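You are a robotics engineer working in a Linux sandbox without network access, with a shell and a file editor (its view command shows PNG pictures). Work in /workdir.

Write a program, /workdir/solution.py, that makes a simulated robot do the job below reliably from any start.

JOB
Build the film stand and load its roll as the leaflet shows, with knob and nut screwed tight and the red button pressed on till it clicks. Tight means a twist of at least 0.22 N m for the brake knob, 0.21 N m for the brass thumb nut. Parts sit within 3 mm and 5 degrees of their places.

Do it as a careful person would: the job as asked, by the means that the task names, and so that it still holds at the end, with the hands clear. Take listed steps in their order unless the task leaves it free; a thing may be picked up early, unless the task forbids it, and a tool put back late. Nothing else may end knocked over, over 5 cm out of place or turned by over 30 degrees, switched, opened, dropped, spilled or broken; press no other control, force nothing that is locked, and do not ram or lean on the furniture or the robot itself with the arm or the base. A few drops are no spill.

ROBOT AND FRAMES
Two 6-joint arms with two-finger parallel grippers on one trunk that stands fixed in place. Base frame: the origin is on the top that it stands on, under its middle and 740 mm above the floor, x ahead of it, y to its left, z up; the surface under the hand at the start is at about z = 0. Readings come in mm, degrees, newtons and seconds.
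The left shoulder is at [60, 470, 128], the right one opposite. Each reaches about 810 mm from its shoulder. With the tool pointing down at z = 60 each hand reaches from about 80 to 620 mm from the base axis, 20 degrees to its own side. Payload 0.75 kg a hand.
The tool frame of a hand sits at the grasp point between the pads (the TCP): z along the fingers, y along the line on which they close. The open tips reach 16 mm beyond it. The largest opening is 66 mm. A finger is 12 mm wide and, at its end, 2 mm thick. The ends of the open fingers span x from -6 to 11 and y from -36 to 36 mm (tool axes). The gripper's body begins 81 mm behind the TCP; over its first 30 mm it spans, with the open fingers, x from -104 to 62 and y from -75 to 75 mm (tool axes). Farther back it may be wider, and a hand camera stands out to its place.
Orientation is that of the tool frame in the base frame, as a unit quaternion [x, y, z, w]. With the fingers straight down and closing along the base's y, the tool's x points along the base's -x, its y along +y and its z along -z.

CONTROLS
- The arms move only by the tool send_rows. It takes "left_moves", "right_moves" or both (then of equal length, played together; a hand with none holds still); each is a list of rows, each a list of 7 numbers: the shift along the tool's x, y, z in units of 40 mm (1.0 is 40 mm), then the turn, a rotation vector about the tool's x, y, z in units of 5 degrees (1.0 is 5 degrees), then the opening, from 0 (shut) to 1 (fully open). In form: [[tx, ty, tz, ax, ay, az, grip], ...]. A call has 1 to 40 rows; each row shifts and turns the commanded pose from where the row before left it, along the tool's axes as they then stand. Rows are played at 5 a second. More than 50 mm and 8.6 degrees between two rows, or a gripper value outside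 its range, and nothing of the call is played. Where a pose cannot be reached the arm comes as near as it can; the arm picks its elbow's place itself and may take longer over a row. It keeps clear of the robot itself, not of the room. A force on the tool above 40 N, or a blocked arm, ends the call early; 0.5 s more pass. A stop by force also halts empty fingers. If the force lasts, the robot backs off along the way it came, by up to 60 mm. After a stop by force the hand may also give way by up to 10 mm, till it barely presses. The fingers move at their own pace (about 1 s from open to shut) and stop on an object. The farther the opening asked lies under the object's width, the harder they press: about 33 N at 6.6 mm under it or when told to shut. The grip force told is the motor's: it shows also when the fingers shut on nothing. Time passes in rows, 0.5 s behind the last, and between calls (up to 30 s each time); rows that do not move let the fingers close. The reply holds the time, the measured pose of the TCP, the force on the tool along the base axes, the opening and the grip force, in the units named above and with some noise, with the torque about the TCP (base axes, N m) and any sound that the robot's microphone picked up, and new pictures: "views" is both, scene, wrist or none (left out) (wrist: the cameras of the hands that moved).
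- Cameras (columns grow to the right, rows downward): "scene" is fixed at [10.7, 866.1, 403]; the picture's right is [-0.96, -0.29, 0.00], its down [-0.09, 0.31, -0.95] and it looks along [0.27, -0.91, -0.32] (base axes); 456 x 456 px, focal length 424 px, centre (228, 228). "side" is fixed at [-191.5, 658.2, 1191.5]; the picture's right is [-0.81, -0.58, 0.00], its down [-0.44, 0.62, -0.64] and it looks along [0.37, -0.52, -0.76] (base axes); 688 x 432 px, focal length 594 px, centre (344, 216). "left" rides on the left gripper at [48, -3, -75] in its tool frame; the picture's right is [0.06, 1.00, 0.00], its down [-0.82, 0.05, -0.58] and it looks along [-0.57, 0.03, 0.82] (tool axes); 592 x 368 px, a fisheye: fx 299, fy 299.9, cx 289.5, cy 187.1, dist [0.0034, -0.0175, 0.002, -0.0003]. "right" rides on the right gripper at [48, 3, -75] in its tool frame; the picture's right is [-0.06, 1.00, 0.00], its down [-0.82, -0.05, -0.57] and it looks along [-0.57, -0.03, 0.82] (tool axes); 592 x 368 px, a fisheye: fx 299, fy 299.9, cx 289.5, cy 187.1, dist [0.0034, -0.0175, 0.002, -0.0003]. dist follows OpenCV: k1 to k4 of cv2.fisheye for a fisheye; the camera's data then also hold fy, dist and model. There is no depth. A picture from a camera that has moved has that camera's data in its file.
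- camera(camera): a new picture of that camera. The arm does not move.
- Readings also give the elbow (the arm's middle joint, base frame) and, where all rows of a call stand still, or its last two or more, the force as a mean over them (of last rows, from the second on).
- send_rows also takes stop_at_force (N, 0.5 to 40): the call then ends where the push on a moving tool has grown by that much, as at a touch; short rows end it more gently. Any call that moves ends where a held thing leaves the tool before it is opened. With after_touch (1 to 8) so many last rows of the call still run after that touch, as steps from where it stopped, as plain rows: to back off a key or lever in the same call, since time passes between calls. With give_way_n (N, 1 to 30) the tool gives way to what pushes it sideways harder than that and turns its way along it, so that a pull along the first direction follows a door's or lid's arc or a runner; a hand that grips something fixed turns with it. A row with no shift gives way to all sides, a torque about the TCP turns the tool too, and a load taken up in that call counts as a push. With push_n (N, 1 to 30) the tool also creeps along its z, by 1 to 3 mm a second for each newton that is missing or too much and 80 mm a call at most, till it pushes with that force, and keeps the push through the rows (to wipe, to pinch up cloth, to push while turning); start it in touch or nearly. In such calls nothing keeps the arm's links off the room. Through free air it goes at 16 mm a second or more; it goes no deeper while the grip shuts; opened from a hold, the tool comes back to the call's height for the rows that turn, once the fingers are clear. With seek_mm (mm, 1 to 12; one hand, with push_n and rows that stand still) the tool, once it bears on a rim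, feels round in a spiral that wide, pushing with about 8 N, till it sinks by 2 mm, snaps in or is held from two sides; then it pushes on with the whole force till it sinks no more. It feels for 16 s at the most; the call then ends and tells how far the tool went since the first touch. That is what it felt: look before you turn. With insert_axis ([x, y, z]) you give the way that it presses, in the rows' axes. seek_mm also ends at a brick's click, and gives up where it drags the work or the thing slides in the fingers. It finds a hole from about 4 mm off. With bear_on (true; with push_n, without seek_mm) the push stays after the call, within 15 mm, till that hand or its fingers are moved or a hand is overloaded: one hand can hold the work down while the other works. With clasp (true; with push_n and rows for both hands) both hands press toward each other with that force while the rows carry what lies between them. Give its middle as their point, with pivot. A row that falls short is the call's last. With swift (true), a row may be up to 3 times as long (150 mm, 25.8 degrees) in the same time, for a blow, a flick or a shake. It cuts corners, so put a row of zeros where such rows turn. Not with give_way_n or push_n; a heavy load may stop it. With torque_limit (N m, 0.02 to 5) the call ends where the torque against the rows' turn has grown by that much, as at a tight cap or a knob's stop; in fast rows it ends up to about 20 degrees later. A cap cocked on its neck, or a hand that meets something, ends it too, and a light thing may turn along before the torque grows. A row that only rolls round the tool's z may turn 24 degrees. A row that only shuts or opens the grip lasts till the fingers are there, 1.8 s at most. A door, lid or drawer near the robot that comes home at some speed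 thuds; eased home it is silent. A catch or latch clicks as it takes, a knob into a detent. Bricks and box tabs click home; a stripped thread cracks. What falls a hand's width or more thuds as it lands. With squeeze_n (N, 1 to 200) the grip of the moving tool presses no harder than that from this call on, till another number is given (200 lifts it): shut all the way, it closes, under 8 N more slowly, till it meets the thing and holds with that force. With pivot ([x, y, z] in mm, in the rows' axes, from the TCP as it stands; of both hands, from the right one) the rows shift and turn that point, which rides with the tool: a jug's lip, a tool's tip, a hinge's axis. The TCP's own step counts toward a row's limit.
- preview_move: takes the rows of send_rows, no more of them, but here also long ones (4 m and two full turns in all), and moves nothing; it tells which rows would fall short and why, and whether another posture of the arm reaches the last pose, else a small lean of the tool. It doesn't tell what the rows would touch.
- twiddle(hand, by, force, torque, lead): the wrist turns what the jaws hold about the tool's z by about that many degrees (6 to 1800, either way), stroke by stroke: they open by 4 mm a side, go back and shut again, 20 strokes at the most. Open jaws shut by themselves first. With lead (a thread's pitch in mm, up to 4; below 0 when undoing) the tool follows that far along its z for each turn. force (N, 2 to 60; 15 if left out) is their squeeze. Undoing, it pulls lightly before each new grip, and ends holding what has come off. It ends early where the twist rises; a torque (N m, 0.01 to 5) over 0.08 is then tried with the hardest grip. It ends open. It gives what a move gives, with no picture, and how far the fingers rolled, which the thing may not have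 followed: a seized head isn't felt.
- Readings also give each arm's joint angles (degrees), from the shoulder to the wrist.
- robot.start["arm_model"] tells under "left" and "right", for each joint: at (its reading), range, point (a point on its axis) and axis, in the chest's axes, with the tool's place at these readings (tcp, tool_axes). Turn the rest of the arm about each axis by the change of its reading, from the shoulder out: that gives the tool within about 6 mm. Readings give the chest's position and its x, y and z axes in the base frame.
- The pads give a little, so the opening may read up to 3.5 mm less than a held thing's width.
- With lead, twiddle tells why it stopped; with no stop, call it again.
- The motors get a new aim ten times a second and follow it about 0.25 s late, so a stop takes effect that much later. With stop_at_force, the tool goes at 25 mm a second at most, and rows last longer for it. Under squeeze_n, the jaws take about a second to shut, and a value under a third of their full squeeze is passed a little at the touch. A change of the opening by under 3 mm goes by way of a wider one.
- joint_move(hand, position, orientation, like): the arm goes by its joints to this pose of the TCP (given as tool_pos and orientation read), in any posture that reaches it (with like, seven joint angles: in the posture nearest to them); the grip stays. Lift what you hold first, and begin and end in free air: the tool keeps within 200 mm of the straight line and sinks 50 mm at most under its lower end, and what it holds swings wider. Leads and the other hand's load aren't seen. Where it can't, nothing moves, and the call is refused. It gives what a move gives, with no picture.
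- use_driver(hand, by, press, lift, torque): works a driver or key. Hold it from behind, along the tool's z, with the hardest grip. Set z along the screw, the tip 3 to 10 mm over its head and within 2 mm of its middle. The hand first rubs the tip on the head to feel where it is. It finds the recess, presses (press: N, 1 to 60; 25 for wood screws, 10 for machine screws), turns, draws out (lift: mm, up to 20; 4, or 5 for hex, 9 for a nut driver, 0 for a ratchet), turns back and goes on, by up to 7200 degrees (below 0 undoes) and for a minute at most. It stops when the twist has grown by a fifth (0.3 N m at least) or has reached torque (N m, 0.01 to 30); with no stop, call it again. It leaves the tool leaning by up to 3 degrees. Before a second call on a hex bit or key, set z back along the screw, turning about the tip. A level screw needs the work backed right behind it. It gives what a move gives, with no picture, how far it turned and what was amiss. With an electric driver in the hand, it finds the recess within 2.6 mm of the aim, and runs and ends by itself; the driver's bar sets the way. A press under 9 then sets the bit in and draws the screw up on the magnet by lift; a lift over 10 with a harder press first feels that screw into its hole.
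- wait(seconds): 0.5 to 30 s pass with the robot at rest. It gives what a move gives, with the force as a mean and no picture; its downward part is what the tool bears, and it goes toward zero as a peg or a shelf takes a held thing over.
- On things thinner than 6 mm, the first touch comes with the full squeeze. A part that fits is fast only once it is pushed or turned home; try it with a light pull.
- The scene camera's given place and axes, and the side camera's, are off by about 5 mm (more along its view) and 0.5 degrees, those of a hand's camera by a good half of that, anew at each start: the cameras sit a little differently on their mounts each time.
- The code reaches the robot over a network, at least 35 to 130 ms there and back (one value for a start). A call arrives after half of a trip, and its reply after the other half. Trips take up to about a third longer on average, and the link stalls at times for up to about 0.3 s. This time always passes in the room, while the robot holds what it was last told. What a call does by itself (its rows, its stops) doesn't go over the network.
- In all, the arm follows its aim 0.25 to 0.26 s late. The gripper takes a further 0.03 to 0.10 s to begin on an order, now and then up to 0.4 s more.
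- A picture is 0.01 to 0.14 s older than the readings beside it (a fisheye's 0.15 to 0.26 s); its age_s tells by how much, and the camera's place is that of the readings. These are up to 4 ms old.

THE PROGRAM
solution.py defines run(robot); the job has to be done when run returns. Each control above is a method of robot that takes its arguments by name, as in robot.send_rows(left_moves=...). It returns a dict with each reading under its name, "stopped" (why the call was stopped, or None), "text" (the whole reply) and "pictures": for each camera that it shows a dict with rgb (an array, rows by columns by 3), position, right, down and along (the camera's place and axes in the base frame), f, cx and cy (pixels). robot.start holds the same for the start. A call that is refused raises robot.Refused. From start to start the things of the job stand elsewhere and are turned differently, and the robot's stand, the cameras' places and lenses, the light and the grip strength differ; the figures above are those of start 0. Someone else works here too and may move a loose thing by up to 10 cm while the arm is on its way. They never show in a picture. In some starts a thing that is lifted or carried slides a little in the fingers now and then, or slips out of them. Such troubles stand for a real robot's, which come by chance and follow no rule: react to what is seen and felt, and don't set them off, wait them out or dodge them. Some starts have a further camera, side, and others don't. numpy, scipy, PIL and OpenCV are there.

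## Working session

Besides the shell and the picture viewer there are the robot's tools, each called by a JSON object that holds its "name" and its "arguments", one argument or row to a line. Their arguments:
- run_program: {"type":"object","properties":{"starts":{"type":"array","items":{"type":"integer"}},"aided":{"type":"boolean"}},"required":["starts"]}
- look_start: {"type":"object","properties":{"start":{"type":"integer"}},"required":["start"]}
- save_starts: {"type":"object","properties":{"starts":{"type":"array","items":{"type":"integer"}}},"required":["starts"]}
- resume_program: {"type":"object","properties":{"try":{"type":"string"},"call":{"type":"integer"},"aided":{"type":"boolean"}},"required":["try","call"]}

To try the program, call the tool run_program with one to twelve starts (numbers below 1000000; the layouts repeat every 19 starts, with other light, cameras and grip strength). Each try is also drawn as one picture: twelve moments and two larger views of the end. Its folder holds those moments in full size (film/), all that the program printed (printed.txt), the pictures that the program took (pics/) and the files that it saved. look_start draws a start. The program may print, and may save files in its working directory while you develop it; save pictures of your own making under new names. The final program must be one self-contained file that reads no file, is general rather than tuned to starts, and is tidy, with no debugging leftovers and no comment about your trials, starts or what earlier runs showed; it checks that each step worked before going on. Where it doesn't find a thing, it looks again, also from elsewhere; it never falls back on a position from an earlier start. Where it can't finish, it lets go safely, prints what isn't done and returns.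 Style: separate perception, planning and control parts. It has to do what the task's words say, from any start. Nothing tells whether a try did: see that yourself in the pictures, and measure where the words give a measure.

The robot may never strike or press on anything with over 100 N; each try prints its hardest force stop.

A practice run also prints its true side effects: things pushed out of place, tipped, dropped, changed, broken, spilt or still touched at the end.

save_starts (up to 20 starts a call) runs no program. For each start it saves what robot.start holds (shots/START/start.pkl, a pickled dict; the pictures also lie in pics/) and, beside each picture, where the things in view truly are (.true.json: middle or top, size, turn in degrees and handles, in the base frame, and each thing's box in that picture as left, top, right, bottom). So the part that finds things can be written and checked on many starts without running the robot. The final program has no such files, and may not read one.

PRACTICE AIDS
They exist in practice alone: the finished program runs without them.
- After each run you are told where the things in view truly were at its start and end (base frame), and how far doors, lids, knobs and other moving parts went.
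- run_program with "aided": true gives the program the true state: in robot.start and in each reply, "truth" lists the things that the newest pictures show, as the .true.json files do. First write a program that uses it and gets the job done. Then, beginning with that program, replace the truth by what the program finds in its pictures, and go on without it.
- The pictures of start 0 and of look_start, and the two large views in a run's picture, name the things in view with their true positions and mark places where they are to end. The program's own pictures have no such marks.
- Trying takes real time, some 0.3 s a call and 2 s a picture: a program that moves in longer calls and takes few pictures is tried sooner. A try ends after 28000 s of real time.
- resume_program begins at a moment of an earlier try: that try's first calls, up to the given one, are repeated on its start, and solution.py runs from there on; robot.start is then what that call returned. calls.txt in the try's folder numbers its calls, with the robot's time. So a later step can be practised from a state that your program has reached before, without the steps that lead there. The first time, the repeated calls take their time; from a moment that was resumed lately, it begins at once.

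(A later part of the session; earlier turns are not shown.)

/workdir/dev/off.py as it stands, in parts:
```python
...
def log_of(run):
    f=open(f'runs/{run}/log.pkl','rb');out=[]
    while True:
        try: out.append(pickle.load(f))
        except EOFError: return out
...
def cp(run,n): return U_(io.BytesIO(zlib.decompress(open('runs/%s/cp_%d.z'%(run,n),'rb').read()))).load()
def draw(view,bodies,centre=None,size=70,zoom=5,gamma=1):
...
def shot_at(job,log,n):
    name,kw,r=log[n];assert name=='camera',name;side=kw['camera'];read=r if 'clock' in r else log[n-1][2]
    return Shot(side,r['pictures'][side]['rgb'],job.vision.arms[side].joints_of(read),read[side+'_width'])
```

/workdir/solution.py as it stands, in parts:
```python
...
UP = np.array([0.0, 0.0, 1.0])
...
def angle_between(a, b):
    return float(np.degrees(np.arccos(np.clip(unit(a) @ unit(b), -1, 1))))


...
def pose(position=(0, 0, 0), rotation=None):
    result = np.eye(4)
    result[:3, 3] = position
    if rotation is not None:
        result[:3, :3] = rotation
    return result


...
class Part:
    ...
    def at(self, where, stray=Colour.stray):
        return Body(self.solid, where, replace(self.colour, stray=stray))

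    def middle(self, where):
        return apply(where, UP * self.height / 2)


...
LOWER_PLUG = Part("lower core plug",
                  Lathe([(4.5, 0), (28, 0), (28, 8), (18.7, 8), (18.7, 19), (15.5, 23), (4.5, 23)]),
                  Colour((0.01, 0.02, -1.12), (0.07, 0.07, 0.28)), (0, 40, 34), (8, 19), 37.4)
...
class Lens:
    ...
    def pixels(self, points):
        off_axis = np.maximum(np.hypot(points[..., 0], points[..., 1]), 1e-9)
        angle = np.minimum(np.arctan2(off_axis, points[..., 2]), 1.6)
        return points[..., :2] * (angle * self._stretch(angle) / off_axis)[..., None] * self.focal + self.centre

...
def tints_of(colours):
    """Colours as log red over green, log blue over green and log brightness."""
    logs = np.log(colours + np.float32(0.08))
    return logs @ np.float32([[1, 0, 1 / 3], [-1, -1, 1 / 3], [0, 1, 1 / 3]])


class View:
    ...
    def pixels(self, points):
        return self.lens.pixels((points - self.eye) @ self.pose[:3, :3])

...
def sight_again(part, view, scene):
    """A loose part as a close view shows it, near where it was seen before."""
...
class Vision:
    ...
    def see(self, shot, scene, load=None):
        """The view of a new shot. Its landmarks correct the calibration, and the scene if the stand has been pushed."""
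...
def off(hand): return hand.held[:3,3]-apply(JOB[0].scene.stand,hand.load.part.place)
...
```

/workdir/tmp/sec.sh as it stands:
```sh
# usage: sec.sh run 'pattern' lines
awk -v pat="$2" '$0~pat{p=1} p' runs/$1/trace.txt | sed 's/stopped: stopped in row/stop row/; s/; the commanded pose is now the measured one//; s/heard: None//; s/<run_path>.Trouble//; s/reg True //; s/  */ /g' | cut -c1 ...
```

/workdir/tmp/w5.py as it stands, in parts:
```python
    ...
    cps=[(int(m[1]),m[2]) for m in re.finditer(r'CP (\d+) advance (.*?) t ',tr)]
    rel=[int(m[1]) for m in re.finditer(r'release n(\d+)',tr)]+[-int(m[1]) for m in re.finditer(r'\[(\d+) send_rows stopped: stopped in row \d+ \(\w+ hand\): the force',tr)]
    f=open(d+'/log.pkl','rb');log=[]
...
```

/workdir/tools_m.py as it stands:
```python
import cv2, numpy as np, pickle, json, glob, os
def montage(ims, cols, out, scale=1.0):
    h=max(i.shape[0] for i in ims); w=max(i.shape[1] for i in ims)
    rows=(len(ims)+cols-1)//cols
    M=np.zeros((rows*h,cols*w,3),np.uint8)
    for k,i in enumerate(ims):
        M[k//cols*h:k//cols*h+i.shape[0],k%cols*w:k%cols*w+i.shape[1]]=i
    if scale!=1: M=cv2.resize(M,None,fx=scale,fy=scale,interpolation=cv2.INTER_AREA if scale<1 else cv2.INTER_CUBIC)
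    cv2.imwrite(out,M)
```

{"name": "run_program", "arguments": {
  "starts": [56,55,52,38],
  "aided": true
}}

```text
start 56: the program ran to its end; ended at 668 s after 280 calls; force stops 0; side effects: none; picture: runs/035_start56/film.png
truly, at the start (base frame, mm): brake disc middle [276.0, 337.0, 13.0], turned -22.0 degrees; lower core plug middle [520.0, 317.0, 24.0], turned 172.0 degrees; bundling film roll middle [430.0, -145.0, 52.0], turned 87.0 degrees; upper core plug middle [378.0, -346.0, 18.0], turned -113.0 degrees; collar middle [194.0, -73.0, 8.0], turned 164.0 degrees; guide roller middle [511.0, -155.0, 56.0], turned 41.0 degrees; bridge bar middle [260.0, 83.0, 17.0], turned 75.0 degrees; brake knob middle [372.0, 349.0, 18.0], turned -52.0 degrees; brass thumb nut middle [240.0, -176.0, 20.0], turned 175.0 degrees; film catch button middle [254.0, 180.0, 21.0], turned -110.0 degrees; film stand base middle [403.0, 0.0, 82.0], turned -90.0 degrees; film stand board middle [383.0, 0.0, 13.0], turned -90.0 degrees; film stand leaflet middle [643.0, 0.0, 133.0], turned -90.0 degrees
truly, at the end (base frame, mm): brake disc middle [403.0, 40.0, 30.0], turned -150.0 degrees; lower core plug middle [520.0, 317.0, 24.0], turned 172.0 degrees; bundling film roll middle [430.0, -145.0, 52.0], turned 87.0 degrees; upper core plug middle [378.0, -346.0, 18.0], turned -113.0 degrees; collar middle [402.0, -40.0, 34.0], turned 148.0 degrees; guide roller middle [511.0, -155.0, 56.0], turned 41.0 degrees; bridge bar middle [260.0, 83.0, 17.0], turned 75.0 degrees; brake knob middle [372.0, 349.0, 18.0], turned -52.0 degrees; brass thumb nut middle [240.0, -176.0, 20.0], turned 175.0 degrees; film catch button middle [254.0, 180.0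, 21.0], turned -110.0 degrees; folded teal t-shirt middle [270.0, 770.0, 31.0], turned -89.0 degrees; folded teal t-shirt middle [273.0, 774.0, 10.0], turned -91.0 degrees
lower core plug: it is not where it seemed to be
lower core plug: it is not where it seemed to be
lower core plug: it is not where it seemed to be
lower core plug: it is not where it seemed to be
lower core plug: it is not where it seemed to be
lower core plug: it is not where it seemed to be
lower core plug: it is not where it seemed to be
lower core plug: it is not where it seemed to be
lower core plug: it is not where it seemed to be
lower core plug: it is not where it seemed to be
Stopped: no way on was found with the lower core plug. Not done: lower core plug, film roll, upper core plug, guide roller, bridge bar, brake knob, brass thumb nut, red button

start 55: the program ran to its end; ended at 1061 s after 568 calls; force stops 0; side effects: none; picture: runs/035_start55/film.png
truly, at the start (base frame, mm): brake disc middle [547.0, 254.0, 11.0], turned 9.0 degrees; lower core plug middle [410.0, 252.0, 24.0], turned 178.0 degrees; bundling film roll middle [465.0, -172.0, 52.0], turned 73.0 degrees; upper core plug middle [550.0, -268.0, 18.0], turned -66.0 degrees; collar middle [446.0, -245.0, 20.0], turned 101.0 degrees; guide roller middle [327.0, 190.0, 56.0], turned 6.0 degrees; bridge bar middle [382.0, -211.0, 17.0], turned 84.0 degrees; brake knob middle [286.0, 99.0, 23.0], turned 149.0 degrees; brass thumb nut middle [486.0, -346.0, 8.0], turned -167.0 degrees; film catch button middle [244.0, 274.0, 21.0], turned -152.0 degrees; film stand base middle [403.0, 0.0, 82.0], turned -90.0 degrees; film stand board middle [383.0, 0.0, 13.0], turned -90.0 degrees; film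 stand leaflet middle [643.0, 0.0, 133.0], turned -90.0 degrees
truly, at the end (base frame, mm): brake disc middle [404.0, 40.0, 30.0], turned 1.0 degrees; lower core plug middle [403.0, 40.0, 45.0], turned -179.0 degrees; bundling film roll middle [403.0, 41.0, 82.0], turned -31.0 degrees; upper core plug middle [403.0, 41.0, 119.0], turned -16.0 degrees; collar middle [403.0, -39.0, 34.0], turned 88.0 degrees; guide roller middle [403.0, -39.0, 86.0], turned -53.0 degrees; bridge bar middle [403.0, 2.0, 137.0], turned -91.0 degrees; brake knob middle [403.0, 41.0, 153.0], turned -170.0 degrees; brass thumb nut middle [403.0, -39.0, 150.0], turned 123.0 degrees; film catch button middle [363.0, -74.0, 61.0], turned 60.0 degrees
bridge bar: it has slipped out of the fingers
brake knob: tightened with a twist of 0.56 N m
brass thumb nut: tightened with a twist of 0.44 N m
The film stand is built and loaded.

start 52: the program ran to its end; ended at 1026 s after 552 calls; force stops 0; side effects: none; picture: runs/035_start52/film.png
truly, at the start (base frame, mm): brake disc middle [159.0, -8.0, 4.0], turned 79.0 degrees; lower core plug middle [161.0, 205.0, 18.0], turned 14.0 degrees; bundling film roll middle [320.0, -279.0, 52.0], turned 125.0 degrees; upper core plug middle [164.0, -121.0, 13.0], turned -63.0 degrees; collar middle [285.0, -349.0, 8.0], turned 90.0 degrees; guide roller middle [302.0, -155.0, 56.0], turned 74.0 degrees; bridge bar middle [157.0, 93.0, 13.0], turned -160.0 degrees; brake knob middle [207.0, 297.0, 23.0], turned 59.0 degrees; brass thumb nut middle [418.0, -146.0, 20.0], turned -45.0 degrees; film catch button middle [447.0, 197.0, 21.0], turned -118.0 degrees; film stand base middle [353.0, 0.0, 82.0], turned -90.0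 degrees; film stand board middle [333.0, 0.0, 13.0], turned -90.0 degrees; film stand leaflet middle [597.0, 32.0, 133.0], turned -90.0 degrees
truly, at the end (base frame, mm): brake disc middle [353.0, 40.0, 30.0], turned 50.0 degrees; lower core plug middle [353.0, 40.0, 45.0], turned 135.0 degrees; bundling film roll middle [353.0, 40.0, 82.0], turned -175.0 degrees; upper core plug middle [353.0, 40.0, 119.0], turned -47.0 degrees; collar middle [352.0, -40.0, 34.0], turned 60.0 degrees; guide roller middle [353.0, -40.0, 86.0], turned 119.0 degrees; bridge bar middle [352.0, 0.0, 137.0], turned -90.0 degrees; brake knob middle [352.0, 40.0, 153.0], turned -70.0 degrees; brass thumb nut middle [353.0, -40.0, 150.0], turned -14.0 degrees; film catch button middle [313.0, -75.0, 61.0], turned -119.0 degrees; folded teal t-shirt middle [220.0, 770.0, 31.0], turned -89.0 degrees; folded teal t-shirt middle [223.0, 774.0, 10.0], turned -91.0 degrees
brake knob: tightened with a twist of 0.36 N m
brass thumb nut: tightened with a twist of 0.40 N m
The film stand is built and loaded.

start 38: the program ran to its end; ended at 963 s after 521 calls; force stops 0; side effects: none; picture: runs/035_start38/film.png
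truly, at the start (base frame, mm): brake disc middle [259.0, 97.0, 16.0], turned -36.0 degrees; lower core plug middle [469.0, 238.0, 24.0], turned -46.0 degrees; bundling film roll middle [513.0, -300.0, 52.0], turned 158.0 degrees; upper core plug middle [418.0, -349.0, 20.0], turned 176.0 degrees; collar middle [303.0, -213.0, 20.0], turned -107.0 degrees; guide roller middle [321.0, 328.0, 56.0], turned 98.0 degrees; bridge bar middle [156.0, -21.0, 5.0], turned -59.0 degrees; brake knob middle [445.0, 343.0, 13.0], turned -145.0 degrees; brass thumb nut middle [499.0, -150.0, 20.0], turned -167.0 degrees; film catch button middle [510.0, 322.0, 21.0], turned 16.0 degrees; film stand base middle [403.0, 0.0, 82.0], turned -90.0 degrees; film stand board middle [383.0, 0.0, 13.0], turned -90.0 degrees; film stand leaflet middle [643.0, 0.0, 133.0], turned -90.0 degrees
truly, at the end (base frame, mm): brake disc middle [402.0, 40.0, 30.0], turned -22.0 degrees; lower core plug middle [403.0, 40.0, 45.0], turned -59.0 degrees; bundling film roll middle [402.0, 40.0, 82.0], turned 39.0 degrees; upper core plug middle [402.0, 40.0, 119.0], turned -44.0 degrees; collar middle [403.0, -40.0, 34.0], turned -89.0 degrees; guide roller middle [402.0, -39.0, 86.0], turned 99.0 degrees; bridge bar middle [403.0, 1.0, 137.0], turned -89.0 degrees; brake knob middle [403.0, 40.0, 153.0], turned -26.0 degrees; brass thumb nut middle [403.0, -40.0, 150.0], turned 179.0 degrees; film catch button middle [363.0, -75.0, 61.0], turned 120.0 degrees
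brake knob: tightened with a twist of 0.34 N m
brass thumb nut: tightened with a twist of 0.48 N m
The film stand is built and loaded.
```

```bash
cd /workdir && ls -la solution.py bak/solution_034.py && cut -c1-260 runs/035_start56/trace.txt | grep -v settle | head -120
```

```text
-rw-r--r-- 1 agent agent 113244 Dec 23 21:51 bak/solution_034.py
-rw-r--r-- 1 agent agent 118875 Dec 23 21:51 solution.py
   find_parts n34 brake disc [290.3 334.4  11.7] t23; collar [201.5 -75.2   9.2] t0; lower core plug [534.7 310.1  21.9] t3; film roll [ 436.2 -150.9   53.1] t0; upper core plug [ 380.4 -351.4   18.1] t27; guide roller [ 517.4 -162.2   56.7] t0; bridge bar [26
CP 34 advance brake disc t 44.4 cpu 67 21:55:57
   plan left b-12 h7 c3.8 
   close_in n38 ok brake disc [290.  333.6  12.2] t24 true ([276.0, 337.0, 13.0], 26, -22.0)
   grip n42 w 42.6/44.0 miss [-0.4 -0.4 -1.4]
   fit_load n46 0.98 b-14 h6 moved [-0.3 -0.1  0.5  0.1  1.8 -0. ] true ([402.0, 41.0, 171.0], 2, -149.0)
   get_past n50 True off [  0.1  -0.7 117.3] fit 125.2 F [  9.9 -11.3   4.2]
   release n51 [-0.7 -0.3 37. ] [ 0.5 -1.1  4.9]
CP 54 advance brake disc t 115.3 cpu 75 21:57:25
   find_on_rod n56 [0.1 0.3 0.6 0. ] true ([403.0, 40.0, 30.0], 0, -150.0)
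CP 56 advance collar t 116.4 cpu 75 21:57:28
   plan right b-12 h10 c2.6 
   close_in n60 ok collar [201.5 -73.3   8.2] t0 true ([194.0, -73.0, 8.0], 0, 164.0)
   grip n64 w 22.8/24.0 miss [0.2 1.6 0.8]
   fit_load n68 0.89 b-13 h10 moved [-1.   0.  -0.   0.   0.9 -0. ] true ([403.0, -41.0, 176.0], 0, 148.0)
   get_past n77 True off [-0.8 -0.3 94.5] fit 106.0 F [7.8 9.7 4.9]
   release n78 [-0.3  1.1 41. ] [1.9 2.4 4.5]
CP 81 advance collar t 169.2 cpu 83 21:58:42
   find_on_rod n83 [-0.7 -0.1  0.4  0. ] true ([402.0, -40.0, 34.0], 0, 148.0)
CP 83 advance lower core plug t 170.3 cpu 83 21:58:45
   plan left b-24 h20 c3.1 
   find_parts n87 lower core plug MISSING
   close_in n87 REPLAN lower core plug MISSING true ([520.0, 317.0, 24.0], 0, 172.0)
CP 87 advance lower core plug t 181.8 cpu 89 21:59:02
   find_parts n90 lower core plug MISSING
   find_parts n93 lower core plug [534.2 311.6  20. ] t8
CP 93 advance lower core plug t 197.9 cpu 96 21:59:25
   plan left b-24 h20 c3.3 
   find_parts n96 lower core plug MISSING
   close_in n96 REPLAN lower core plug MISSING true ([520.0, 317.0, 24.0], 0, 172.0)
CP 96 advance lower core plug t 208.1 cpu 101 21:59:42
   find_parts n99 lower core plug MISSING
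   find_parts n102 lower core plug MISSING
   find_parts n105 lower core plug [523.5 314.5  23.5] t180
CP 105 advance lower core plug t 232.8 cpu 110 22:00:16
   find_parts n111 lower core plug MISSING
RECOVER n111 <run_path>.Trouble: it is not where it seemed to be
CP 114 advance lower core plug t 260.2 cpu 119 22:00:47
   find_parts n117 lower core plug MISSING
   find_parts n120 lower core plug MISSING
   find_parts n123 lower core plug MISSING
   find_parts n126 lower core plug MISSING
   find_parts n130 lower core plug MISSING
   find_parts n134 lower core plug MISSING
   find_parts n138 lower core plug [ 133.7 -506.1   11.4] t0
CP 138 advance lower core plug t 323.3 cpu 135 22:01:58
   find_parts n144 lower core plug [  28.1 -543.5   23.3] t126
   find_parts n150 lower core plug [  27.1 -534.4   18.1] t125
   find_parts n156 lower core plug MISSING
RECOVER n156 <run_path>.Trouble: it is not where it seemed to be
CP 159 advance lower core plug t 382.9 cpu 162 22:03:11
   find_parts n162 lower core plug [  93.  -535.8   11.1] t180
CP 162 advance lower core plug t 387.1 cpu 165 22:03:17
   find_parts n168 lower core plug MISSING
RECOVER n168 <run_path>.Trouble: it is not where it seemed to be
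CP 171 advance lower core plug t 408.4 cpu 172 22:03:40
   find_parts n174 lower core plug [  98.4 -536.2   18.7] t135
CP 174 advance lower core plug t 414.0 cpu 175 22:03:47
   find_parts n180 lower core plug [  26.2 -543.8   22.6] t126
   find_parts n186 lower core plug [  25.  -535.5   18.5] t125
   find_parts n192 lower core plug MISSING
RECOVER n192 <run_path>.Trouble: it is not where it seemed to be
CP 195 advance lower core plug t 471.0 cpu 197 22:04:55
   find_parts n198 lower core plug [ 100.5 -527.4   19.4] t129
CP 198 advance lower core plug t 475.2 cpu 199 22:05:02
   find_parts n204 lower core plug MISSING
RECOVER n204 <run_path>.Trouble: it is not where it seemed to be
CP 207 advance lower core plug t 496.6 cpu 207 22:05:29
   find_parts n210 lower core plug [  93.8 -540.8   25.5] t95
CP 210 advance lower core plug t 502.2 cpu 210 22:05:36
   find_parts n216 lower core plug MISSING
RECOVER n216 <run_path>.Trouble: it is not where it seemed to be
CP 219 advance lower core plug t 524.7 cpu 218 22:06:03
   find_parts n222 lower core plug [  81.1 -435.2   11.4] t180
CP 222 advance lower core plug t 530.3 cpu 221 22:06:12
   find_parts n228 lower core plug [ 132.8 -497.3   17.7] t154
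   find_parts n234 lower core plug MISSING
RECOVER n234 <run_path>.Trouble: it is not where it seemed to be
CP 237 advance lower core plug t 566.9 cpu 237 22:07:03
   find_parts n240 lower core plug [  94.3 -513.1   28. ] t90
CP 240 advance lower core plug t 572.7 cpu 239 22:07:12
   find_parts n246 lower core plug MISSING
RECOVER n246 <run_path>.Trouble: it is not where it seemed to be
CP 249 advance lower core plug t 595.0 cpu 249 22:07:40
   find_parts n252 lower core plug [  95.1 -539.2   11.4] t180
CP 252 advance lower core plug t 599.4 cpu 251 22:07:47
   find_parts n258 lower core plug MISSING
RECOVER n258 <run_path>.Trouble: it is not where it seemed to be
CP 261 advance lower core plug t 621.3 cpu 259 22:08:14
   find_parts n264 lower core plug [  75.3 -435.1   11.5] t180
CP 264 advance lower core plug t 627.0 cpu 262 22:08:23
   find_parts n270 lower core plug [ 133.2 -495.7   17.6] t155
   find_parts n276 lower core plug MISSING
RECOVER n276 <run_path>.Trouble: it is not where it seemed to be
END n280 cpu 279 MB 194 22:09:19
```

```bash
cd /workdir && cat src/c_percept.py
```

```text
# ======================================================================================
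# Perception
# ======================================================================================

class Lens:
    """The fisheye of a hand camera."""
    FIELD = 61.0

    def __init__(self, picture):
        self.focal = np.array([picture["f"], picture["fy"]], float)
        self.centre = np.array([picture["cx"], picture["cy"]], float)
        self.dist = np.array(picture["dist"], float)
        self.size = np.array(picture["rgb"].shape[1::-1])
        columns, rows = np.meshgrid(np.arange(self.size[0]), np.arange(self.size[1]))
        self.sight = self.rays(np.dstack([columns, rows]))
        self.field = self.sight[..., 2] > np.cos(np.radians(self.FIELD))

    def _stretch(self, angle):
        a, k = angle * angle, self.dist
        return 1 + a * (k[0] + a * (k[1] + a * (k[2] + a * k[3])))

    def pixels(self, points):
        off_axis = np.maximum(np.hypot(points[..., 0], points[..., 1]), 1e-9)
        angle = np.minimum(np.arctan2(off_axis, points[..., 2]), 1.6)
        return points[..., :2] * (angle * self._stretch(angle) / off_axis)[..., None] * self.focal + self.centre

    def rays(self, pixels):
        flat = (np.asarray(pixels, float) - self.centre) / self.focal
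        radius = np.maximum(np.hypot(flat[..., 0], flat[..., 1]), 1e-9)
        angle = radius
        for _ in range(6):
            angle = radius / self._stretch(angle)
        return np.concatenate([flat * (np.sin(angle) / radius)[..., None], np.cos(angle)[..., None]], -1)


def tints_of(colours):
    """Colours as log red over green, log blue over green and log brightness."""
    logs = np.log(colours + np.float32(0.08))
    return logs @ np.float32([[1, 0, 1 / 3], [-1, -1, 1 / 3], [0, 1, 1 / 3]])


class View:
    """A picture, balanced so that the board is white, and the camera's pose for it."""
    CONTRAST = np.float32([[1 / 3, 1 / 3, 1 / 3], [0.9, -0.9, 0], [0.45, 0.45, -0.9]]).T

    def __init__(self, lens, rgb, grey, camera_pose, blind):
        self.lens, self.rgb, self.pose, self.blind = lens, rgb, camera_pose, blind
        self.colours = cv2.GaussianBlur(rgb.astype(np.float32), (0, 0), 0.7) / np.float32(grey)
        slopes = (self.colours[::4, 2::4] - self.colours[::4, :-2:4]) @ self.CONTRAST / 2
        self.grain = float(np.median(np.linalg.norm(slopes, axis=-1)))

    @property
    def eye(self):
        return self.pose[:3, 3]

    def pixels(self, points):
        return self.lens.pixels((points - self.eye) @ self.pose[:3, :3])

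    def rays(self, pixels):
        return self.lens.rays(pixels) @ self.pose[:3, :3].T

    def shows(self, pixels):
        spots = pixels.round().astype(int)
        held_in = np.clip(spots, 2, self.lens.size - 3)
        return (spots == held_in).all(-1) & ~self.blind[held_in[..., 1], held_in[..., 0]]

    def without(self, bodies):
        """The view with the silhouettes of known bodies blanked out."""
        mask = np.uint8(self.blind)
        for body in bodies:
            edges = body.outline(self.eye)
            edges = edges[edges.silhouette & self.shows(self.pixels(edges.points))]
            ends = [self.pixels(edges.points + k * body.solid.spacing / 2 * edges.tangents) for k in (-1, 1)]
            cv2.polylines(mask, list(np.stack(ends, 1).round().astype(np.int32)), False, 1, 4)
        view = copy.copy(self)
        view.blind = mask > 0
        return view

    def sample(self, pixels):
        pixels = pixels.astype(np.float32)
        return cv2.remap(self.colours, pixels[..., 0], pixels[..., 1], cv2.INTER_LINEAR,
                         borderMode=cv2.BORDER_REPLICATE)

    def edges_across(self, pixels, normals, reach, colour, silhouette):
        """Offsets and weights of the picture's edges along lines through the pixels.

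        On a silhouette, an edge counts the more the better its inner side shows the colour.
        """
        offsets = np.arange(-reach - 3, reach + 4)
        lines = pixels[:, None] + normals[:, None] * offsets[:, None]
        aside = 1.3 * normals[:, None, ::-1] * [1, -1]
        before, middle, after = (self.sample(lines + k * aside) for k in (-1, 0, 1))
        profile = (before + middle + after) / 3
        slope = np.linalg.norm((profile[:, 3:-1] - profile[:, 1:-3]) @ self.CONTRAST, axis=-1) / 2
        askew = np.linalg.norm((after - before)[:, 3:-3] @ self.CONTRAST, axis=-1) / 2.6
        low, peak, high = slope[:, :-2], slope[:, 1:-1], slope[:, 2:]
        strength = np.maximum(peak - askew - self.grain, 0) / (profile[:, 3:-3].mean(-1) + 0.4)
        weights = strength / (strength + 0.012) * ((peak >= low) & (peak > high)) * self.shows(lines[:, 3:-3])
        if colour:
            like = colour.likeness(tints_of(profile))
            fitting = like[:, 6:] * (1 - 0.6 * like[:, :-6])
            weights *= np.where(silhouette[:, None], colour.stray + (1 - colour.stray) * fitting, 0.7)
        return offsets[3:-3] + np.clip(0.5 * (low - high) / np.minimum(low - 2 * peak + high, -1e-9), -1, 1), weights


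@dataclass
class Fit:
    """Where the edges put a frame, how sure that is, and how well the edges agree."""
    pose: np.ndarray
    covariance: np.ndarray
    support: float
    count: int


def edge_matches(body, view, frame, reach, screens, inner_edges):
    """For the body's visible outline: how it moves across itself with the frame, and the edges near it."""
    edges = body.outline(view.eye)
    if not inner_edges:
        edges = edges[edges.silhouette]
    edges = edges[view.shows(view.pixels(edges.points))]
    for screen in screens:
        edges = edges[~screen.hides(edges.points, view.eye, 1.0)]
    if not len(edges):
        return None
    pixels = view.pixels(edges.points)
    slopes = np.stack([view.pixels(edges.points + 0.1 * axis) - pixels for axis in frame[:3, :3].T], -1) * 10
    along = unit(np.einsum("nij,nj->ni", slopes, edges.tangents @ frame[:3, :3]))
    normals = along[:, ::-1] * [1, -1]
    shift = np.einsum("ni,nij->nj", normals, slopes)
    motion = np.c_[shift, np.radians(cross(apply(invert(frame), edges.points), shift))]
    return (motion, edges.silhouette, *view.edges_across(pixels, normals, reach, body.colour, edges.silhouette))


def fit_edges(bodies, views, frame, covariance, first_blur, screens=()):
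    """Move the bodies, as one with the frame, onto the edges in the views.

    The covariance is that of the frame's pose before, in its own axes. Edges are first matched
    loosely (first_blur, in pixels), then ever more closely. Screens stay put and hide what is behind.
    """
    blurs, last_blur = [first_blur], 0.8 if len(views) == 1 else 1.3
    while blurs[-1] > last_blur:
        blurs.append(max(0.45 * blurs[-1], last_blur))
    prior, current = np.linalg.inv(covariance), frame
    for blur in blurs:
        moved = [body.moved(current @ invert(frame)) for body in bodies]
        reach, inner_edges = int(2 * blur + 2), blur < 3
        matches = [edge_matches(body, view, current, reach, [*screens, *moved[:k], *moved[k + 1:]], inner_edges)
                   for view in views for k, body in enumerate(moved)]
        if not any(matches):
            return Fit(frame, covariance, 0.0, 0)
        motion, silhouette, offsets, weights = (np.concatenate(column) for column in zip(*filter(None, matches)))
        so_far, change = difference(frame, current), np.zeros(6)
        for _ in range(8):
            near = weights * np.exp(-0.5 * ((offsets - (motion @ change)[:, None]) / blur) ** 2)
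            total = near.sum(1)
            weighted = motion.T / (total + 0.15) / (1.7 * blur) ** 2
            information = prior + (weighted * total) @ motion
            change = np.linalg.solve(information, weighted @ (near * offsets).sum(1) - prior @ so_far)
        current = current @ step(change)
    support = np.average(np.minimum(near.max(1) / 0.5, 1), weights=np.where(silhouette, 1, 0.35))
    return Fit(current, np.linalg.inv(information), float(support), len(motion))


def spreads(*values):
    """Covariance of independent errors."""
    return np.diag(np.square(np.concatenate([np.atleast_1d(v) for v in values]).astype(float)))


class Strip:
    """Some straight edges, all of them silhouettes."""

    def __init__(self, lines):
        points, tangents = (np.concatenate(column) for column in zip(*(spread(a, b, 2.0) for a, b in lines)))
        self.edges = Outline(points, tangents, np.ones(len(points), bool))

    def outline(self, _eye):
        return self.edges

    def hides(self, points, _eye, _margin):
        return np.zeros(len(points), bool)


class HandCamera:
    """A hand camera: its lens, its pose on the tool, the board's grey in its pictures and what the fingers hide."""
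    FINGER_COLOUR = Colour((0.03, -0.03, -1.05), (0.1, 0.1, 0.25))

    def __init__(self, hand, start):
        picture = start["pictures"][hand]
        self.lens = Lens(picture)
        axes = Rotation.from_matrix(np.transpose([picture["right"], picture["down"], picture["along"]]))
        self.mount = invert(read_pose(start, hand)) @ pose(picture["position"], axes.as_matrix())
        self.grey = np.array([0.86, 1.0, 1.1]) * np.median(picture["rgb"][..., 1])

    def find_mount(self, rgb, opening):
        """Correct the camera's pose on the tool by where the fingers show; tells whether they were made out."""
        lines = []
        for side in (-1, 1):
            back, heel, tip, outer, knuckle = FINGER_BORDER * [1, side, 1] + [0, side * opening / 2, 0]
            for a, b, first, last in ((back, heel, 0.15, 0.97), (heel, tip, 0.1, 0.9), (outer, knuckle, 0.03, 0.6)):
                lines.append((a + (b - a) * first, a + (b - a) * last)[::-side])
        fingers = Body(Strip(lines), np.eye(4), self.FINGER_COLOUR)
        view = View(self.lens, rgb, self.grey, self.mount, ~self.lens.field)
        fits = []
        for shift in itertools.product((-3.5, 0, 3.5), (-2.5, 2.5), (-4, 4)):
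            start = pose(shift)
            fits.append(fit_edges([fingers.moved(start)], [view], start, spreads([3] * 3, [0.25] * 3), 8))
        best = max(fits, key=lambda fit: fit.support)
        if best.support > 0.6:
            self.mount = invert(best.pose) @ self.mount
        return best.support > 0.6

    def blind_spots(self, opening):
        mask = np.uint8(~self.lens.field)
        width, height = self.lens.size
        border = np.array([(-34, 9, -72), *FINGER_BORDER[1:4], (18.5, 22.5, -32), (24, 45, -36)])
        for side in (-1, 1):
            corners = border * [1, side, 1] + [0, side * opening / 2, 0]
            points = np.concatenate([np.linspace(a, b, 6) for a, b in zip(corners, corners[1:])])
            line = self.lens.pixels(apply(invert(self.mount), points))
            far = width / 2 + side * width
            polygon = np.vstack([line, (far, line[-1, 1]), (far, 2 * height), (line[0, 0], 2 * height)])
            cv2.fillPoly(mask, [polygon.round().astype(np.int32)], 1)
        return cv2.dilate(mask, np.ones((7, 7), np.uint8)) > 0

    def _free_round(self):
        """For each pixel, how far the nearest blind spot or border is while the fingers are open."""
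        return cv2.distanceTransform(np.pad(np.uint8(~self.blind_spots(FULL_OPENING)), 1), cv2.DIST_L2, 3)

    def would_show(self, tool, points, screens=()):
        """How well a part at each of the points would show with the tool at that pose, from 0 to 1."""
        camera = tool @ self.mount
        local = apply(invert(camera), points)
        columns, rows = np.clip(self.lens.pixels(local).round().astype(int) + 1, 0, self.lens.size + 1).T
        reach = np.linalg.norm(local, axis=1)
        shown = self._free_round[rows, columns] * reach / self.lens.focal[0] > 22
        for screen in screens:
            shown &= ~screen.hides(points, camera[:3, 3], 2.0)
        return shown * np.clip((520 - reach) / 250, 0, 1)

    def view(self, rgb, tool, opening):
        return View(self.lens, rgb, self.grey, tool @ self.mount, self.blind_spots(opening))


class Calibration:
    """Where a hand truly is for given readings of its motors: a Kalman filter fed by pictures.

    Its state: shift of the arm (3), joint offsets (6), bending under weight (2), tilt of the
    camera (3) and an error of the tool's pose that holds only near the present posture (6).
    """
    LOCAL = spreads([0.9] * 3, [0.15] * 3)

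    def __init__(self, arm, shift=8.0, yaw=1.5):
        self.arm, self.state, self.posture = arm, np.zeros(20), None
        self.state[9:11] = 0.05, 0.1
        self.covariance = spreads([shift, shift, 2], [yaw, 1.5, 1.5, 2.5, 2.5, 2.5], [0.12, 0.25], [0.35] * 3, [0] * 6)

    def _bending(self, joints, x):
        return x[3:9] + np.r_[0, x[9:11], 0, 0, 0] * self.arm.weight_torques(joints)

    @staticmethod
    def _at_tool(x):
        return step(x[14:] + np.r_[0, 0, 0, x[11:14]])

    def true_pose(self, joints, x=None):
        x = self.state if x is None else x
        return shifted(self.arm.forward(joints + self._bending(joints, x)), x[:3]) @ self._at_tool(x)

    def joints_for(self, tool):
        """The readings at which the tool truly has that pose; None if it is out of reach."""
        bent = self.arm.inverse(shifted(tool @ invert(self._at_tool(self.state)), -self.state[:3]))
        return None if bent is None else bent - self._bending(bent, self.state)

    def shift_tool(self, joints, shift):
        """Take the likeliest errors that move what the camera sees on the table by the shift."""
        tool = self.true_pose(joints)
        eye = apply(tool, (48, 0, -75))
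        sight = tool[:3, :3] @ (-0.57, 0, 0.82)
        spot = apply(invert(tool), eye - sight * eye[2] / sight[2])
        slopes = np.transpose([(apply(self.true_pose(joints, self.state + 0.01 * e), spot) - apply(tool, spot)) * 100
                               for e in np.eye(20)])
        gain = self.covariance @ slopes.T @ np.linalg.inv(slopes @ self.covariance @ slopes.T)
        self.state = self.state + gain @ shift

    def predict(self, joints):
        """The true pose at new readings, and its covariance in the tool's axes."""
        moved = np.inf if self.posture is None else np.linalg.norm((joints - self.posture) * [1, 1, 1, 0.5, 0.5, 0.3])
        self.posture, kept = joints, np.exp(-moved / 25)
        fading = np.r_[np.ones(14), np.full(6, kept)]
        self.state, self.covariance = self.state * fading, self.covariance * np.outer(fading, fading)
        self.covariance[14:, 14:] += (1 - kept ** 2) * self.LOCAL
        tool = self.true_pose(joints)
        self.slopes = np.transpose([difference(tool, self.true_pose(joints, self.state + 0.01 * e)) * 100
                                    for e in np.eye(20)])
        self.expected = tool, self.slopes @ self.covariance @ self.slopes.T + spreads([0.25] * 3, [0.06] * 3)
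        return self.expected

    def correct(self, tool, covariance):
        """Take in the pose that a picture gave, starting from the last prediction."""
        expected, before = self.expected
        gain = self.covariance @ self.slopes.T @ np.linalg.inv(before)
        self.state = self.state + gain @ difference(expected, tool)
        self.covariance = self.covariance - gain @ (before - covariance) @ gain.T
```

```bash
cd /workdir && cp bak/solution_034.py solution.py && cat > tmp/z5.py <<'EOF'
exec(open('dev/off.py').read())
run='035_start56';log=log_of(run)
T=[]
for c,n in ((83,87),(93,96),(87,93),(96,105)):
    job=cp(run,c);sc=job.scene;v=job.vision.see(shot_at(job,log,n),sc)
    print(n,job.vision.cameras['left'].grey)
    if LOWER_PLUG in sc.loose:
        s=sight_again(LOWER_PLUG,v,sc);print(' support',s.support,s.count,LOWER_PLUG.middle(s.pose),angle_between(s.pose[:3,2],UP))
        T.append(draw(v,[LOWER_PLUG.at(s.pose)],gamma=0.7))
        px=v.pixels(LOWER_PLUG.middle(s.pose)).round().astype(int)
        print(' tint',np.median(tints_of(v.colours[px[1]-25:px[1]+25,px[0]-25:px[0]+25]).reshape(-1,3),0))
    else: T.append(draw(v,[],gamma=0.7))
cv2.imwrite('tmp/z5.png',np.vstack([np.hstack(T[:2]),np.hstack(T[2:])]))
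EOF
python3 tmp/z5.py
```

```text
87 [81. 91. 95.]
 support 0.5969982963704742 216 [534.12 309.3   23.44] 0.29681729142651747
 tint [ 0.03  0.05 -1.05]
96 [81. 91. 95.]
 support 0.6153228304537199 229 [534.02 309.75  23.2 ] 0.16505845323314927
 tint [ 0.    0.05 -1.03]
93 [81. 91. 95.]
105 [81. 91. 95.]
```

View /workdir/tmp/z5.png

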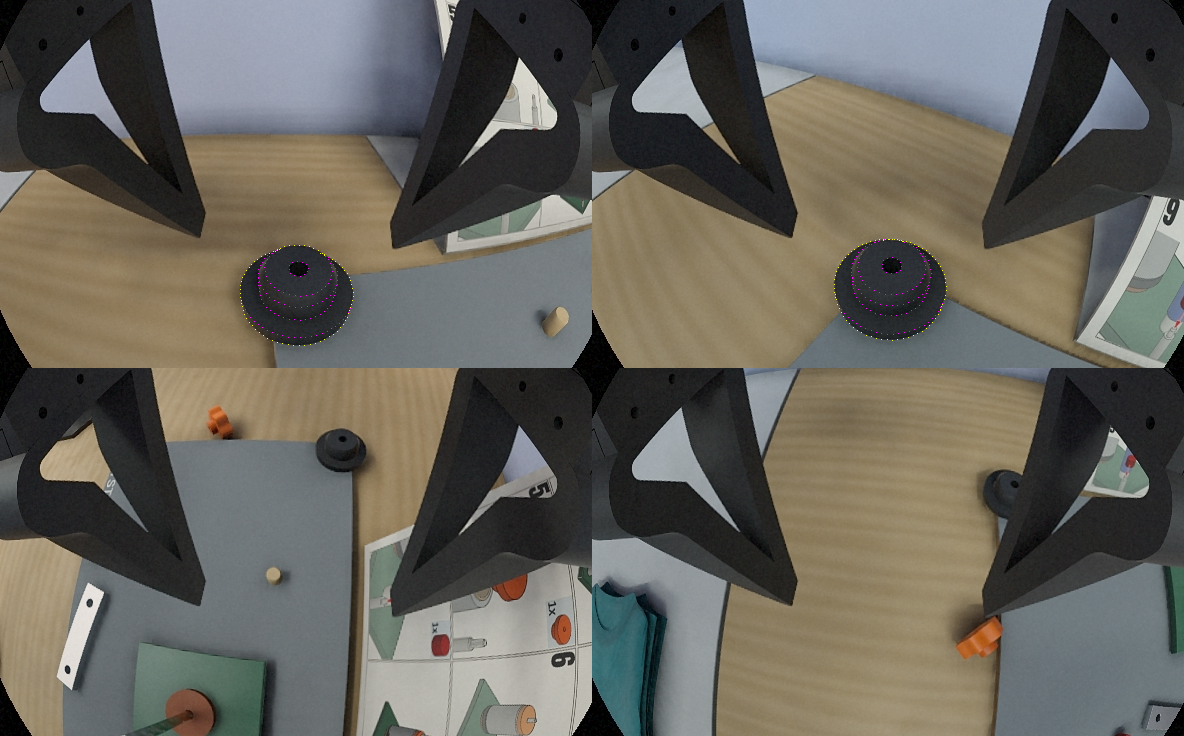

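```bash
cd /workdir && grep -E "set_opening|twist_on|find_on_rod|stopped|^CP" runs/035_start38/trace.txt | awk '/advance brake knob/{p=1} p' | sed 's/stopped: stopped in row/stop row/; s/; the commanded pose is now the measured one//' | cut -c1-120 | head -60
cat > dev/x_knob.py <<'EOF'
import numpy as np, re
from scipy.spatial.transform import Rotation as R
def run(robot):
    def rep(tag,r):
        t={x['name']:x for x in r.get('truth') or []}.get('brake knob')
        print(tag,r['left_tool_pos'],'q6',r['left_joint angles'][6],'w',r['left_width'],'F',r['left_wrist_force'],'T',r['left_wrist_torque'],r.get('stopped'),r.get('heard'),t and (t['centre'],t['tilt'],t['yaw']))
    rep('start',robot.start)
    for k in range(14):
        rep('roll',robot.send_rows(left_moves=[[0,0,0,0,0,-0+1.8,0]]*2+[[0]*7]*2,views='both' if k in (0,6,13) else 'none'))
EOF
cp dev/x_knob.py solution.py
```

```text
CP 201 advance brake knob t 406.3 cpu 89 22:03:42
CP 224 advance brake knob t 446.8 cpu 91 22:04:28
   find_on_rod n226 [ 0.3 -1.1  6.3 59.7] true ([403.0, 40.0, 160.0], 0, 60.0)
CP 226 advance brake knob t 447.9 cpu 91 22:04:30
   find_on_rod n230 [ 0.2  0.5  6.1 -0.1] true ([403.0, 40.0, 160.0], 0, 60.0)
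   set_opening n233 w 34.6 at [  0.1  40.5 164.1]
   twist_on n235 0.04 q6 -104 w 34.6 at [  0.2  40.6 163.9] Fz 5
   twist_on n237 0.03 q6 158 w 33.8 at [ -0.6  40.2 162. ] Fz 11
   find_on_rod n243 [-0.5  0.9  5.6 33.4] true ([403.0, 40.0, 159.0], 0, 153.0)
   set_opening n246 w 33.9 at [ -0.5  40.7 162.9]
   twist_on n248 0.06 q6 -137 w 33.9 at [ -0.5  40.8 162.8] Fz -0
   twist_on n250 0.04 q6 158 w 33.4 at [ -0.5  40.2 160.1] Fz 1
   find_on_rod n256 [-0.5  1.   4.4 33.4] true ([403.0, 40.0, 158.0], 0, -147.0)
   set_opening n261 w 35.2 at [ -0.6  41.  165.1]
   twist_on n263 0.06 q6 -137 w 35.2 at [ -0.5  41.2 165.2] Fz 4
   twist_on n265 0.04 q6 158 w 35.2 at [ -0.8  40.5 163.6] Fz 9
   find_on_rod n271 [-0.4  1.1  3.4 33.6] true ([403.0, 40.0, 157.0], 0, -86.0)
   set_opening n276 w 35.2 at [ -0.9  41.9 164.7]
   twist_on n278 0.09 q6 -138 w 35.2 at [ -0.8  42.  164.6] Fz 2
   twist_on n280 0.03 q6 158 w 35.2 at [ -1.9  40.5 162.3] Fz 0
   find_on_rod n286 [-0.4  1.   2.4 33.5] true ([403.0, 40.0, 156.0], 0, -26.0)
   set_opening n292 w 35.2 at [ -0.8  41.9 163.8]
   twist_on n294 0.05 q6 -137 w 35.2 at [ -0.6  41.9 163.7] Fz 9
   twist_on n296 0.04 q6 158 w 35.2 at [ -1.5  40.6 161.8] Fz 0
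   find_on_rod n302 [-0.4  1.1  1.4 33.8] true ([403.0, 40.0, 155.0], 0, 34.0)
   set_opening n307 w 35.4 at [ -0.8  40.9 164.5]
   twist_on n309 0.06 q6 -137 w 35.4 at [ -0.7  41.1 164.5] Fz 6
   twist_on n311 0.06 q6 158 w 35.2 at [ -0.8  40.3 161.7] Fz 14
   find_on_rod n317 [-0.3  0.8  0.4 33.5] true ([403.0, 40.0, 154.0], 0, 94.0)
   set_opening n320 w 35.4 at [ -0.8  40.3 162.2]
   twist_on n322 0.09 q6 -138 w 35.4 at [ -0.8  40.4 162.1] Fz 3
   twist_on n324 0.05 q6 159 w 35.2 at [ -0.5  40.  160.2] Fz 13
   find_on_rod n330 [-0.6  1.2 -0.7 33. ] true ([403.0, 40.0, 153.0], 0, 153.0)
   set_opening n334 w 35.2 at [ -0.8  42.3 164.4]
   twist_on n336 0.03 q6 -137 w 35.2 at [ -0.7  42.4 164.3] Fz 12
   [337 send_rows stop row 18 (left hand): the torque grew by the amount asked heard: None]
   twist_on n340 0.30 q6 14 w 35.2 at [  0.8  39.6 163.3] Fz 12
   twist_on n341 0.32 q6 19 w 35.2 at [  0.8  39.6 163.3] Fz 10
   twist_on n342 0.35 q6 24 w 35.2 at [  0.7  39.5 163.2] Fz 10
   twist_on n343 0.32 q6 29 w 35.2 at [  0.6  39.5 163.1] Fz 18
   twist_on n344 0.36 q6 34 w 35.2 at [  0.4  39.4 163.1] Fz 14
   twist_on n345 0.36 q6 39 w 35.2 at [  0.4  39.4 163. ] Fz 17
CP 348 advance brake knob t 653.0 cpu 93 22:11:52
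   find_on_rod n350 [  0.6  -0.9  -1.2 -26.3] true ([403.0, 41.0, 153.0], 0, -26.0)
CP 350 advance brass thumb nut t 654.0 cpu 93 22:11:54
CP 375 advance brass thumb nut t 694.6 cpu 96 22:12:52
   find_on_rod n377 [ 0.9  0.3  7.4 -0. ] true ([403.0, -39.0, 157.0], 0, -151.0)
CP 377 advance brass thumb nut t 695.6 cpu 96 22:12:55
   find_on_rod n381 [ 0.5 -0.3  8.1  0. ] true ([403.0, -39.0, 157.0], 0, -151.0)
   set_opening n385 w 29.0 at [  0.5 -40.8 164.5]
   twist_on n387 0.03 q6 -125 w 29.0 at [  0.8 -41.1 164.3] Fz 13
   twist_on n389 0.06 q6 158 w 28.8 at [  0.3 -39.3 161.6] Fz 1
   find_on_rod n395 None true ([403.0, -39.0, 157.0], 0, -79.0)
   set_opening n398 w 29.0 at [  0.6 -40.5 164.9]
   twist_on n400 0.09 q6 -138 w 29.0 at [  0.6 -40.6 164.9] Fz 2
   twist_on n402 0.07 q6 158 w 28.8 at [  0.3 -39.4 161.8] Fz 10
   find_on_rod n408 None true ([403.0, -39.0, 156.0], 0, -16.0)
   set_opening n411 w 29.0 at [ -0.4 -40.8 163. ]
   twist_on n413 0.08 q6 -137 w 29.0 at [ -0.4 -41.  163. ] Fz 2
   twist_on n415 0.05 q6 158 w 28.6 at [ -0.1 -40.1 160.1] Fz 5
```

{"name": "resume_program", "arguments": {
  "try": "034_start56",
  "call": 353,
  "aided": true
}}

```text
start 56: the program ran to its end; ended at 760 s after 14 calls; force stops 0; side effects: fs bridge is still touched; fs knob is still touched; picture: runs/036_start56/film.png
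truly, at the start (base frame, mm): brake disc middle [276.0, 337.0, 13.0], turned -22.0 degrees; lower core plug middle [520.0, 317.0, 24.0], turned 172.0 degrees; bundling film roll middle [430.0, -145.0, 52.0], turned 87.0 degrees; upper core plug middle [378.0, -346.0, 18.0], turned -113.0 degrees; collar middle [194.0, -73.0, 8.0], turned 164.0 degrees; guide roller middle [511.0, -155.0, 56.0], turned 41.0 degrees; bridge bar middle [260.0, 83.0, 17.0], turned 75.0 degrees; brake knob middle [372.0, 349.0, 18.0], turned -52.0 degrees; brass thumb nut middle [240.0, -176.0, 20.0], turned 175.0 degrees; film catch button middle [254.0, 180.0, 21.0], turned -110.0 degrees; film stand base middle [403.0, 0.0, 82.0], turned -90.0 degrees; film stand board middle [383.0, 0.0, 13.0], turned -90.0 degrees; film stand leaflet middle [643.0, 0.0, 133.0], turned -90.0 degrees
truly, at the end (base frame, mm): brake disc middle [403.0, 41.0, 30.0], turned -152.0 degrees; lower core plug middle [404.0, 40.0, 45.0], turned 89.0 degrees; bundling film roll middle [404.0, 40.0, 82.0], turned 102.0 degrees; upper core plug middle [404.0, 40.0, 119.0], turned 38.0 degrees; collar middle [404.0, -40.0, 34.0], turned 147.0 degrees; guide roller middle [404.0, -40.0, 86.0], turned 55.0 degrees; bridge bar middle [403.0, 0.0, 137.0], turned 88.0 degrees; brake knob middle [403.0, 40.0, 156.0], turned 93.0 degrees; brass thumb nut middle [240.0, -176.0, 20.0], turned 175.0 degrees; film catch button middle [254.0, 180.0, 21.0], turned -110.0 degrees; film stand base middle [403.0, 0.0, 82.0], turned -90.0 degrees; film stand board middle [383.0, 0.0, 13.0], turned -90.0 degrees; film stand leaflet middle [643.0, 0.0, 133.0], turned -90.0 degrees
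start [410.5, 51.4, 162.8] q6 137.9 w 34.6 F [0.2, -0.8, 6.6] T [-0.12, 0.25, 0.05] None None ([403.0, 40.0, 157.0], 0, 31.0)
roll [410.0, 51.4, 162.6] q6 119.7 w 34.6 F [8.6, -9.4, 12.0] T [0.24, 0.15, 0.06] None None ([403.0, 40.0, 157.0], 0, 12.0)
roll [409.7, 51.2, 162.8] q6 101.6 w 34.6 F [-7.8, 7.8, 1.7] T [-0.21, -0.14, 0.12] None None ([403.0, 40.0, 157.0], 0, -6.0)
roll [409.5, 51.3, 162.8] q6 83.7 w 34.6 F [-13.6, 16.2, -0.2] T [-0.56, -0.2, 0.07] None None ([403.0, 40.0, 157.0], 0, -24.0)
roll [409.1, 51.8, 162.8] q6 65.8 w 34.6 F [1.2, -1.4, 9.8] T [-0.11, 0.18, 0.04] None None ([403.0, 40.0, 157.0], 0, -42.0)
roll [409.1, 52.0, 162.6] q6 47.9 w 34.6 F [-9.9, 10.7, 2.6] T [-0.39, -0.01, 0.06] None None ([403.0, 40.0, 157.0], 0, -60.0)
roll [409.1, 52.8, 161.7] q6 29.9 w 34.0 F [4.2, -4.3, 12.3] T [-0.04, 0.21, 0.04] None None ([403.0, 40.0, 157.0], 0, -78.0)
roll [409.4, 53.0, 161.5] q6 11.5 w 33.7 F [-4.3, 5.6, 6.0] T [-0.23, 0.12, 0.06] None None ([403.0, 40.0, 157.0], 0, -96.0)
roll [409.7, 53.3, 161.3] q6 -5.9 w 33.7 F [-9.8, 10.4, 1.5] T [-0.26, 0.25, 0.09] None None ([403.0, 40.0, 157.0], 0, -113.0)
roll [410.0, 53.6, 161.0] q6 -23.8 w 33.7 F [-6.4, 6.0, 4.3] T [-0.04, 0.42, 0.09] None None ([403.0, 40.0, 157.0], 0, -131.0)
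roll [410.5, 53.6, 160.3] q6 -42.1 w 33.7 F [-3.6, 5.6, 5.7] T [-0.1, 0.3, 0.01] None None ([403.0, 40.0, 157.0], 0, -150.0)
roll [410.7, 53.8, 159.9] q6 -59.5 w 33.7 F [10.4, -10.9, 13.1] T [0.16, 0.5, 0.18] None None ([403.0, 40.0, 157.0], 0, -167.0)
roll [408.7, 51.4, 159.6] q6 -75.6 w 37.6 F [7.9, -11.7, 10.6] T [0.38, 0.62, 0.53] None None ([403.0, 40.0, 157.0], 0, 167.0)
roll [403.1, 46.6, 159.6] q6 -93.5 w 39.6 F [-11.1, 7.1, -0.8] T [0.39, 0.27, 0.57] None None ([403.0, 40.0, 156.0], 0, 128.0)
roll [396.7, 45.0, 160.0] q6 -109.6 w 34.3 F [-4.7, -0.6, 9.2] T [-0.6, 0.2, 0.9] None None ([403.0, 40.0, 156.0], 0, 93.0)
```

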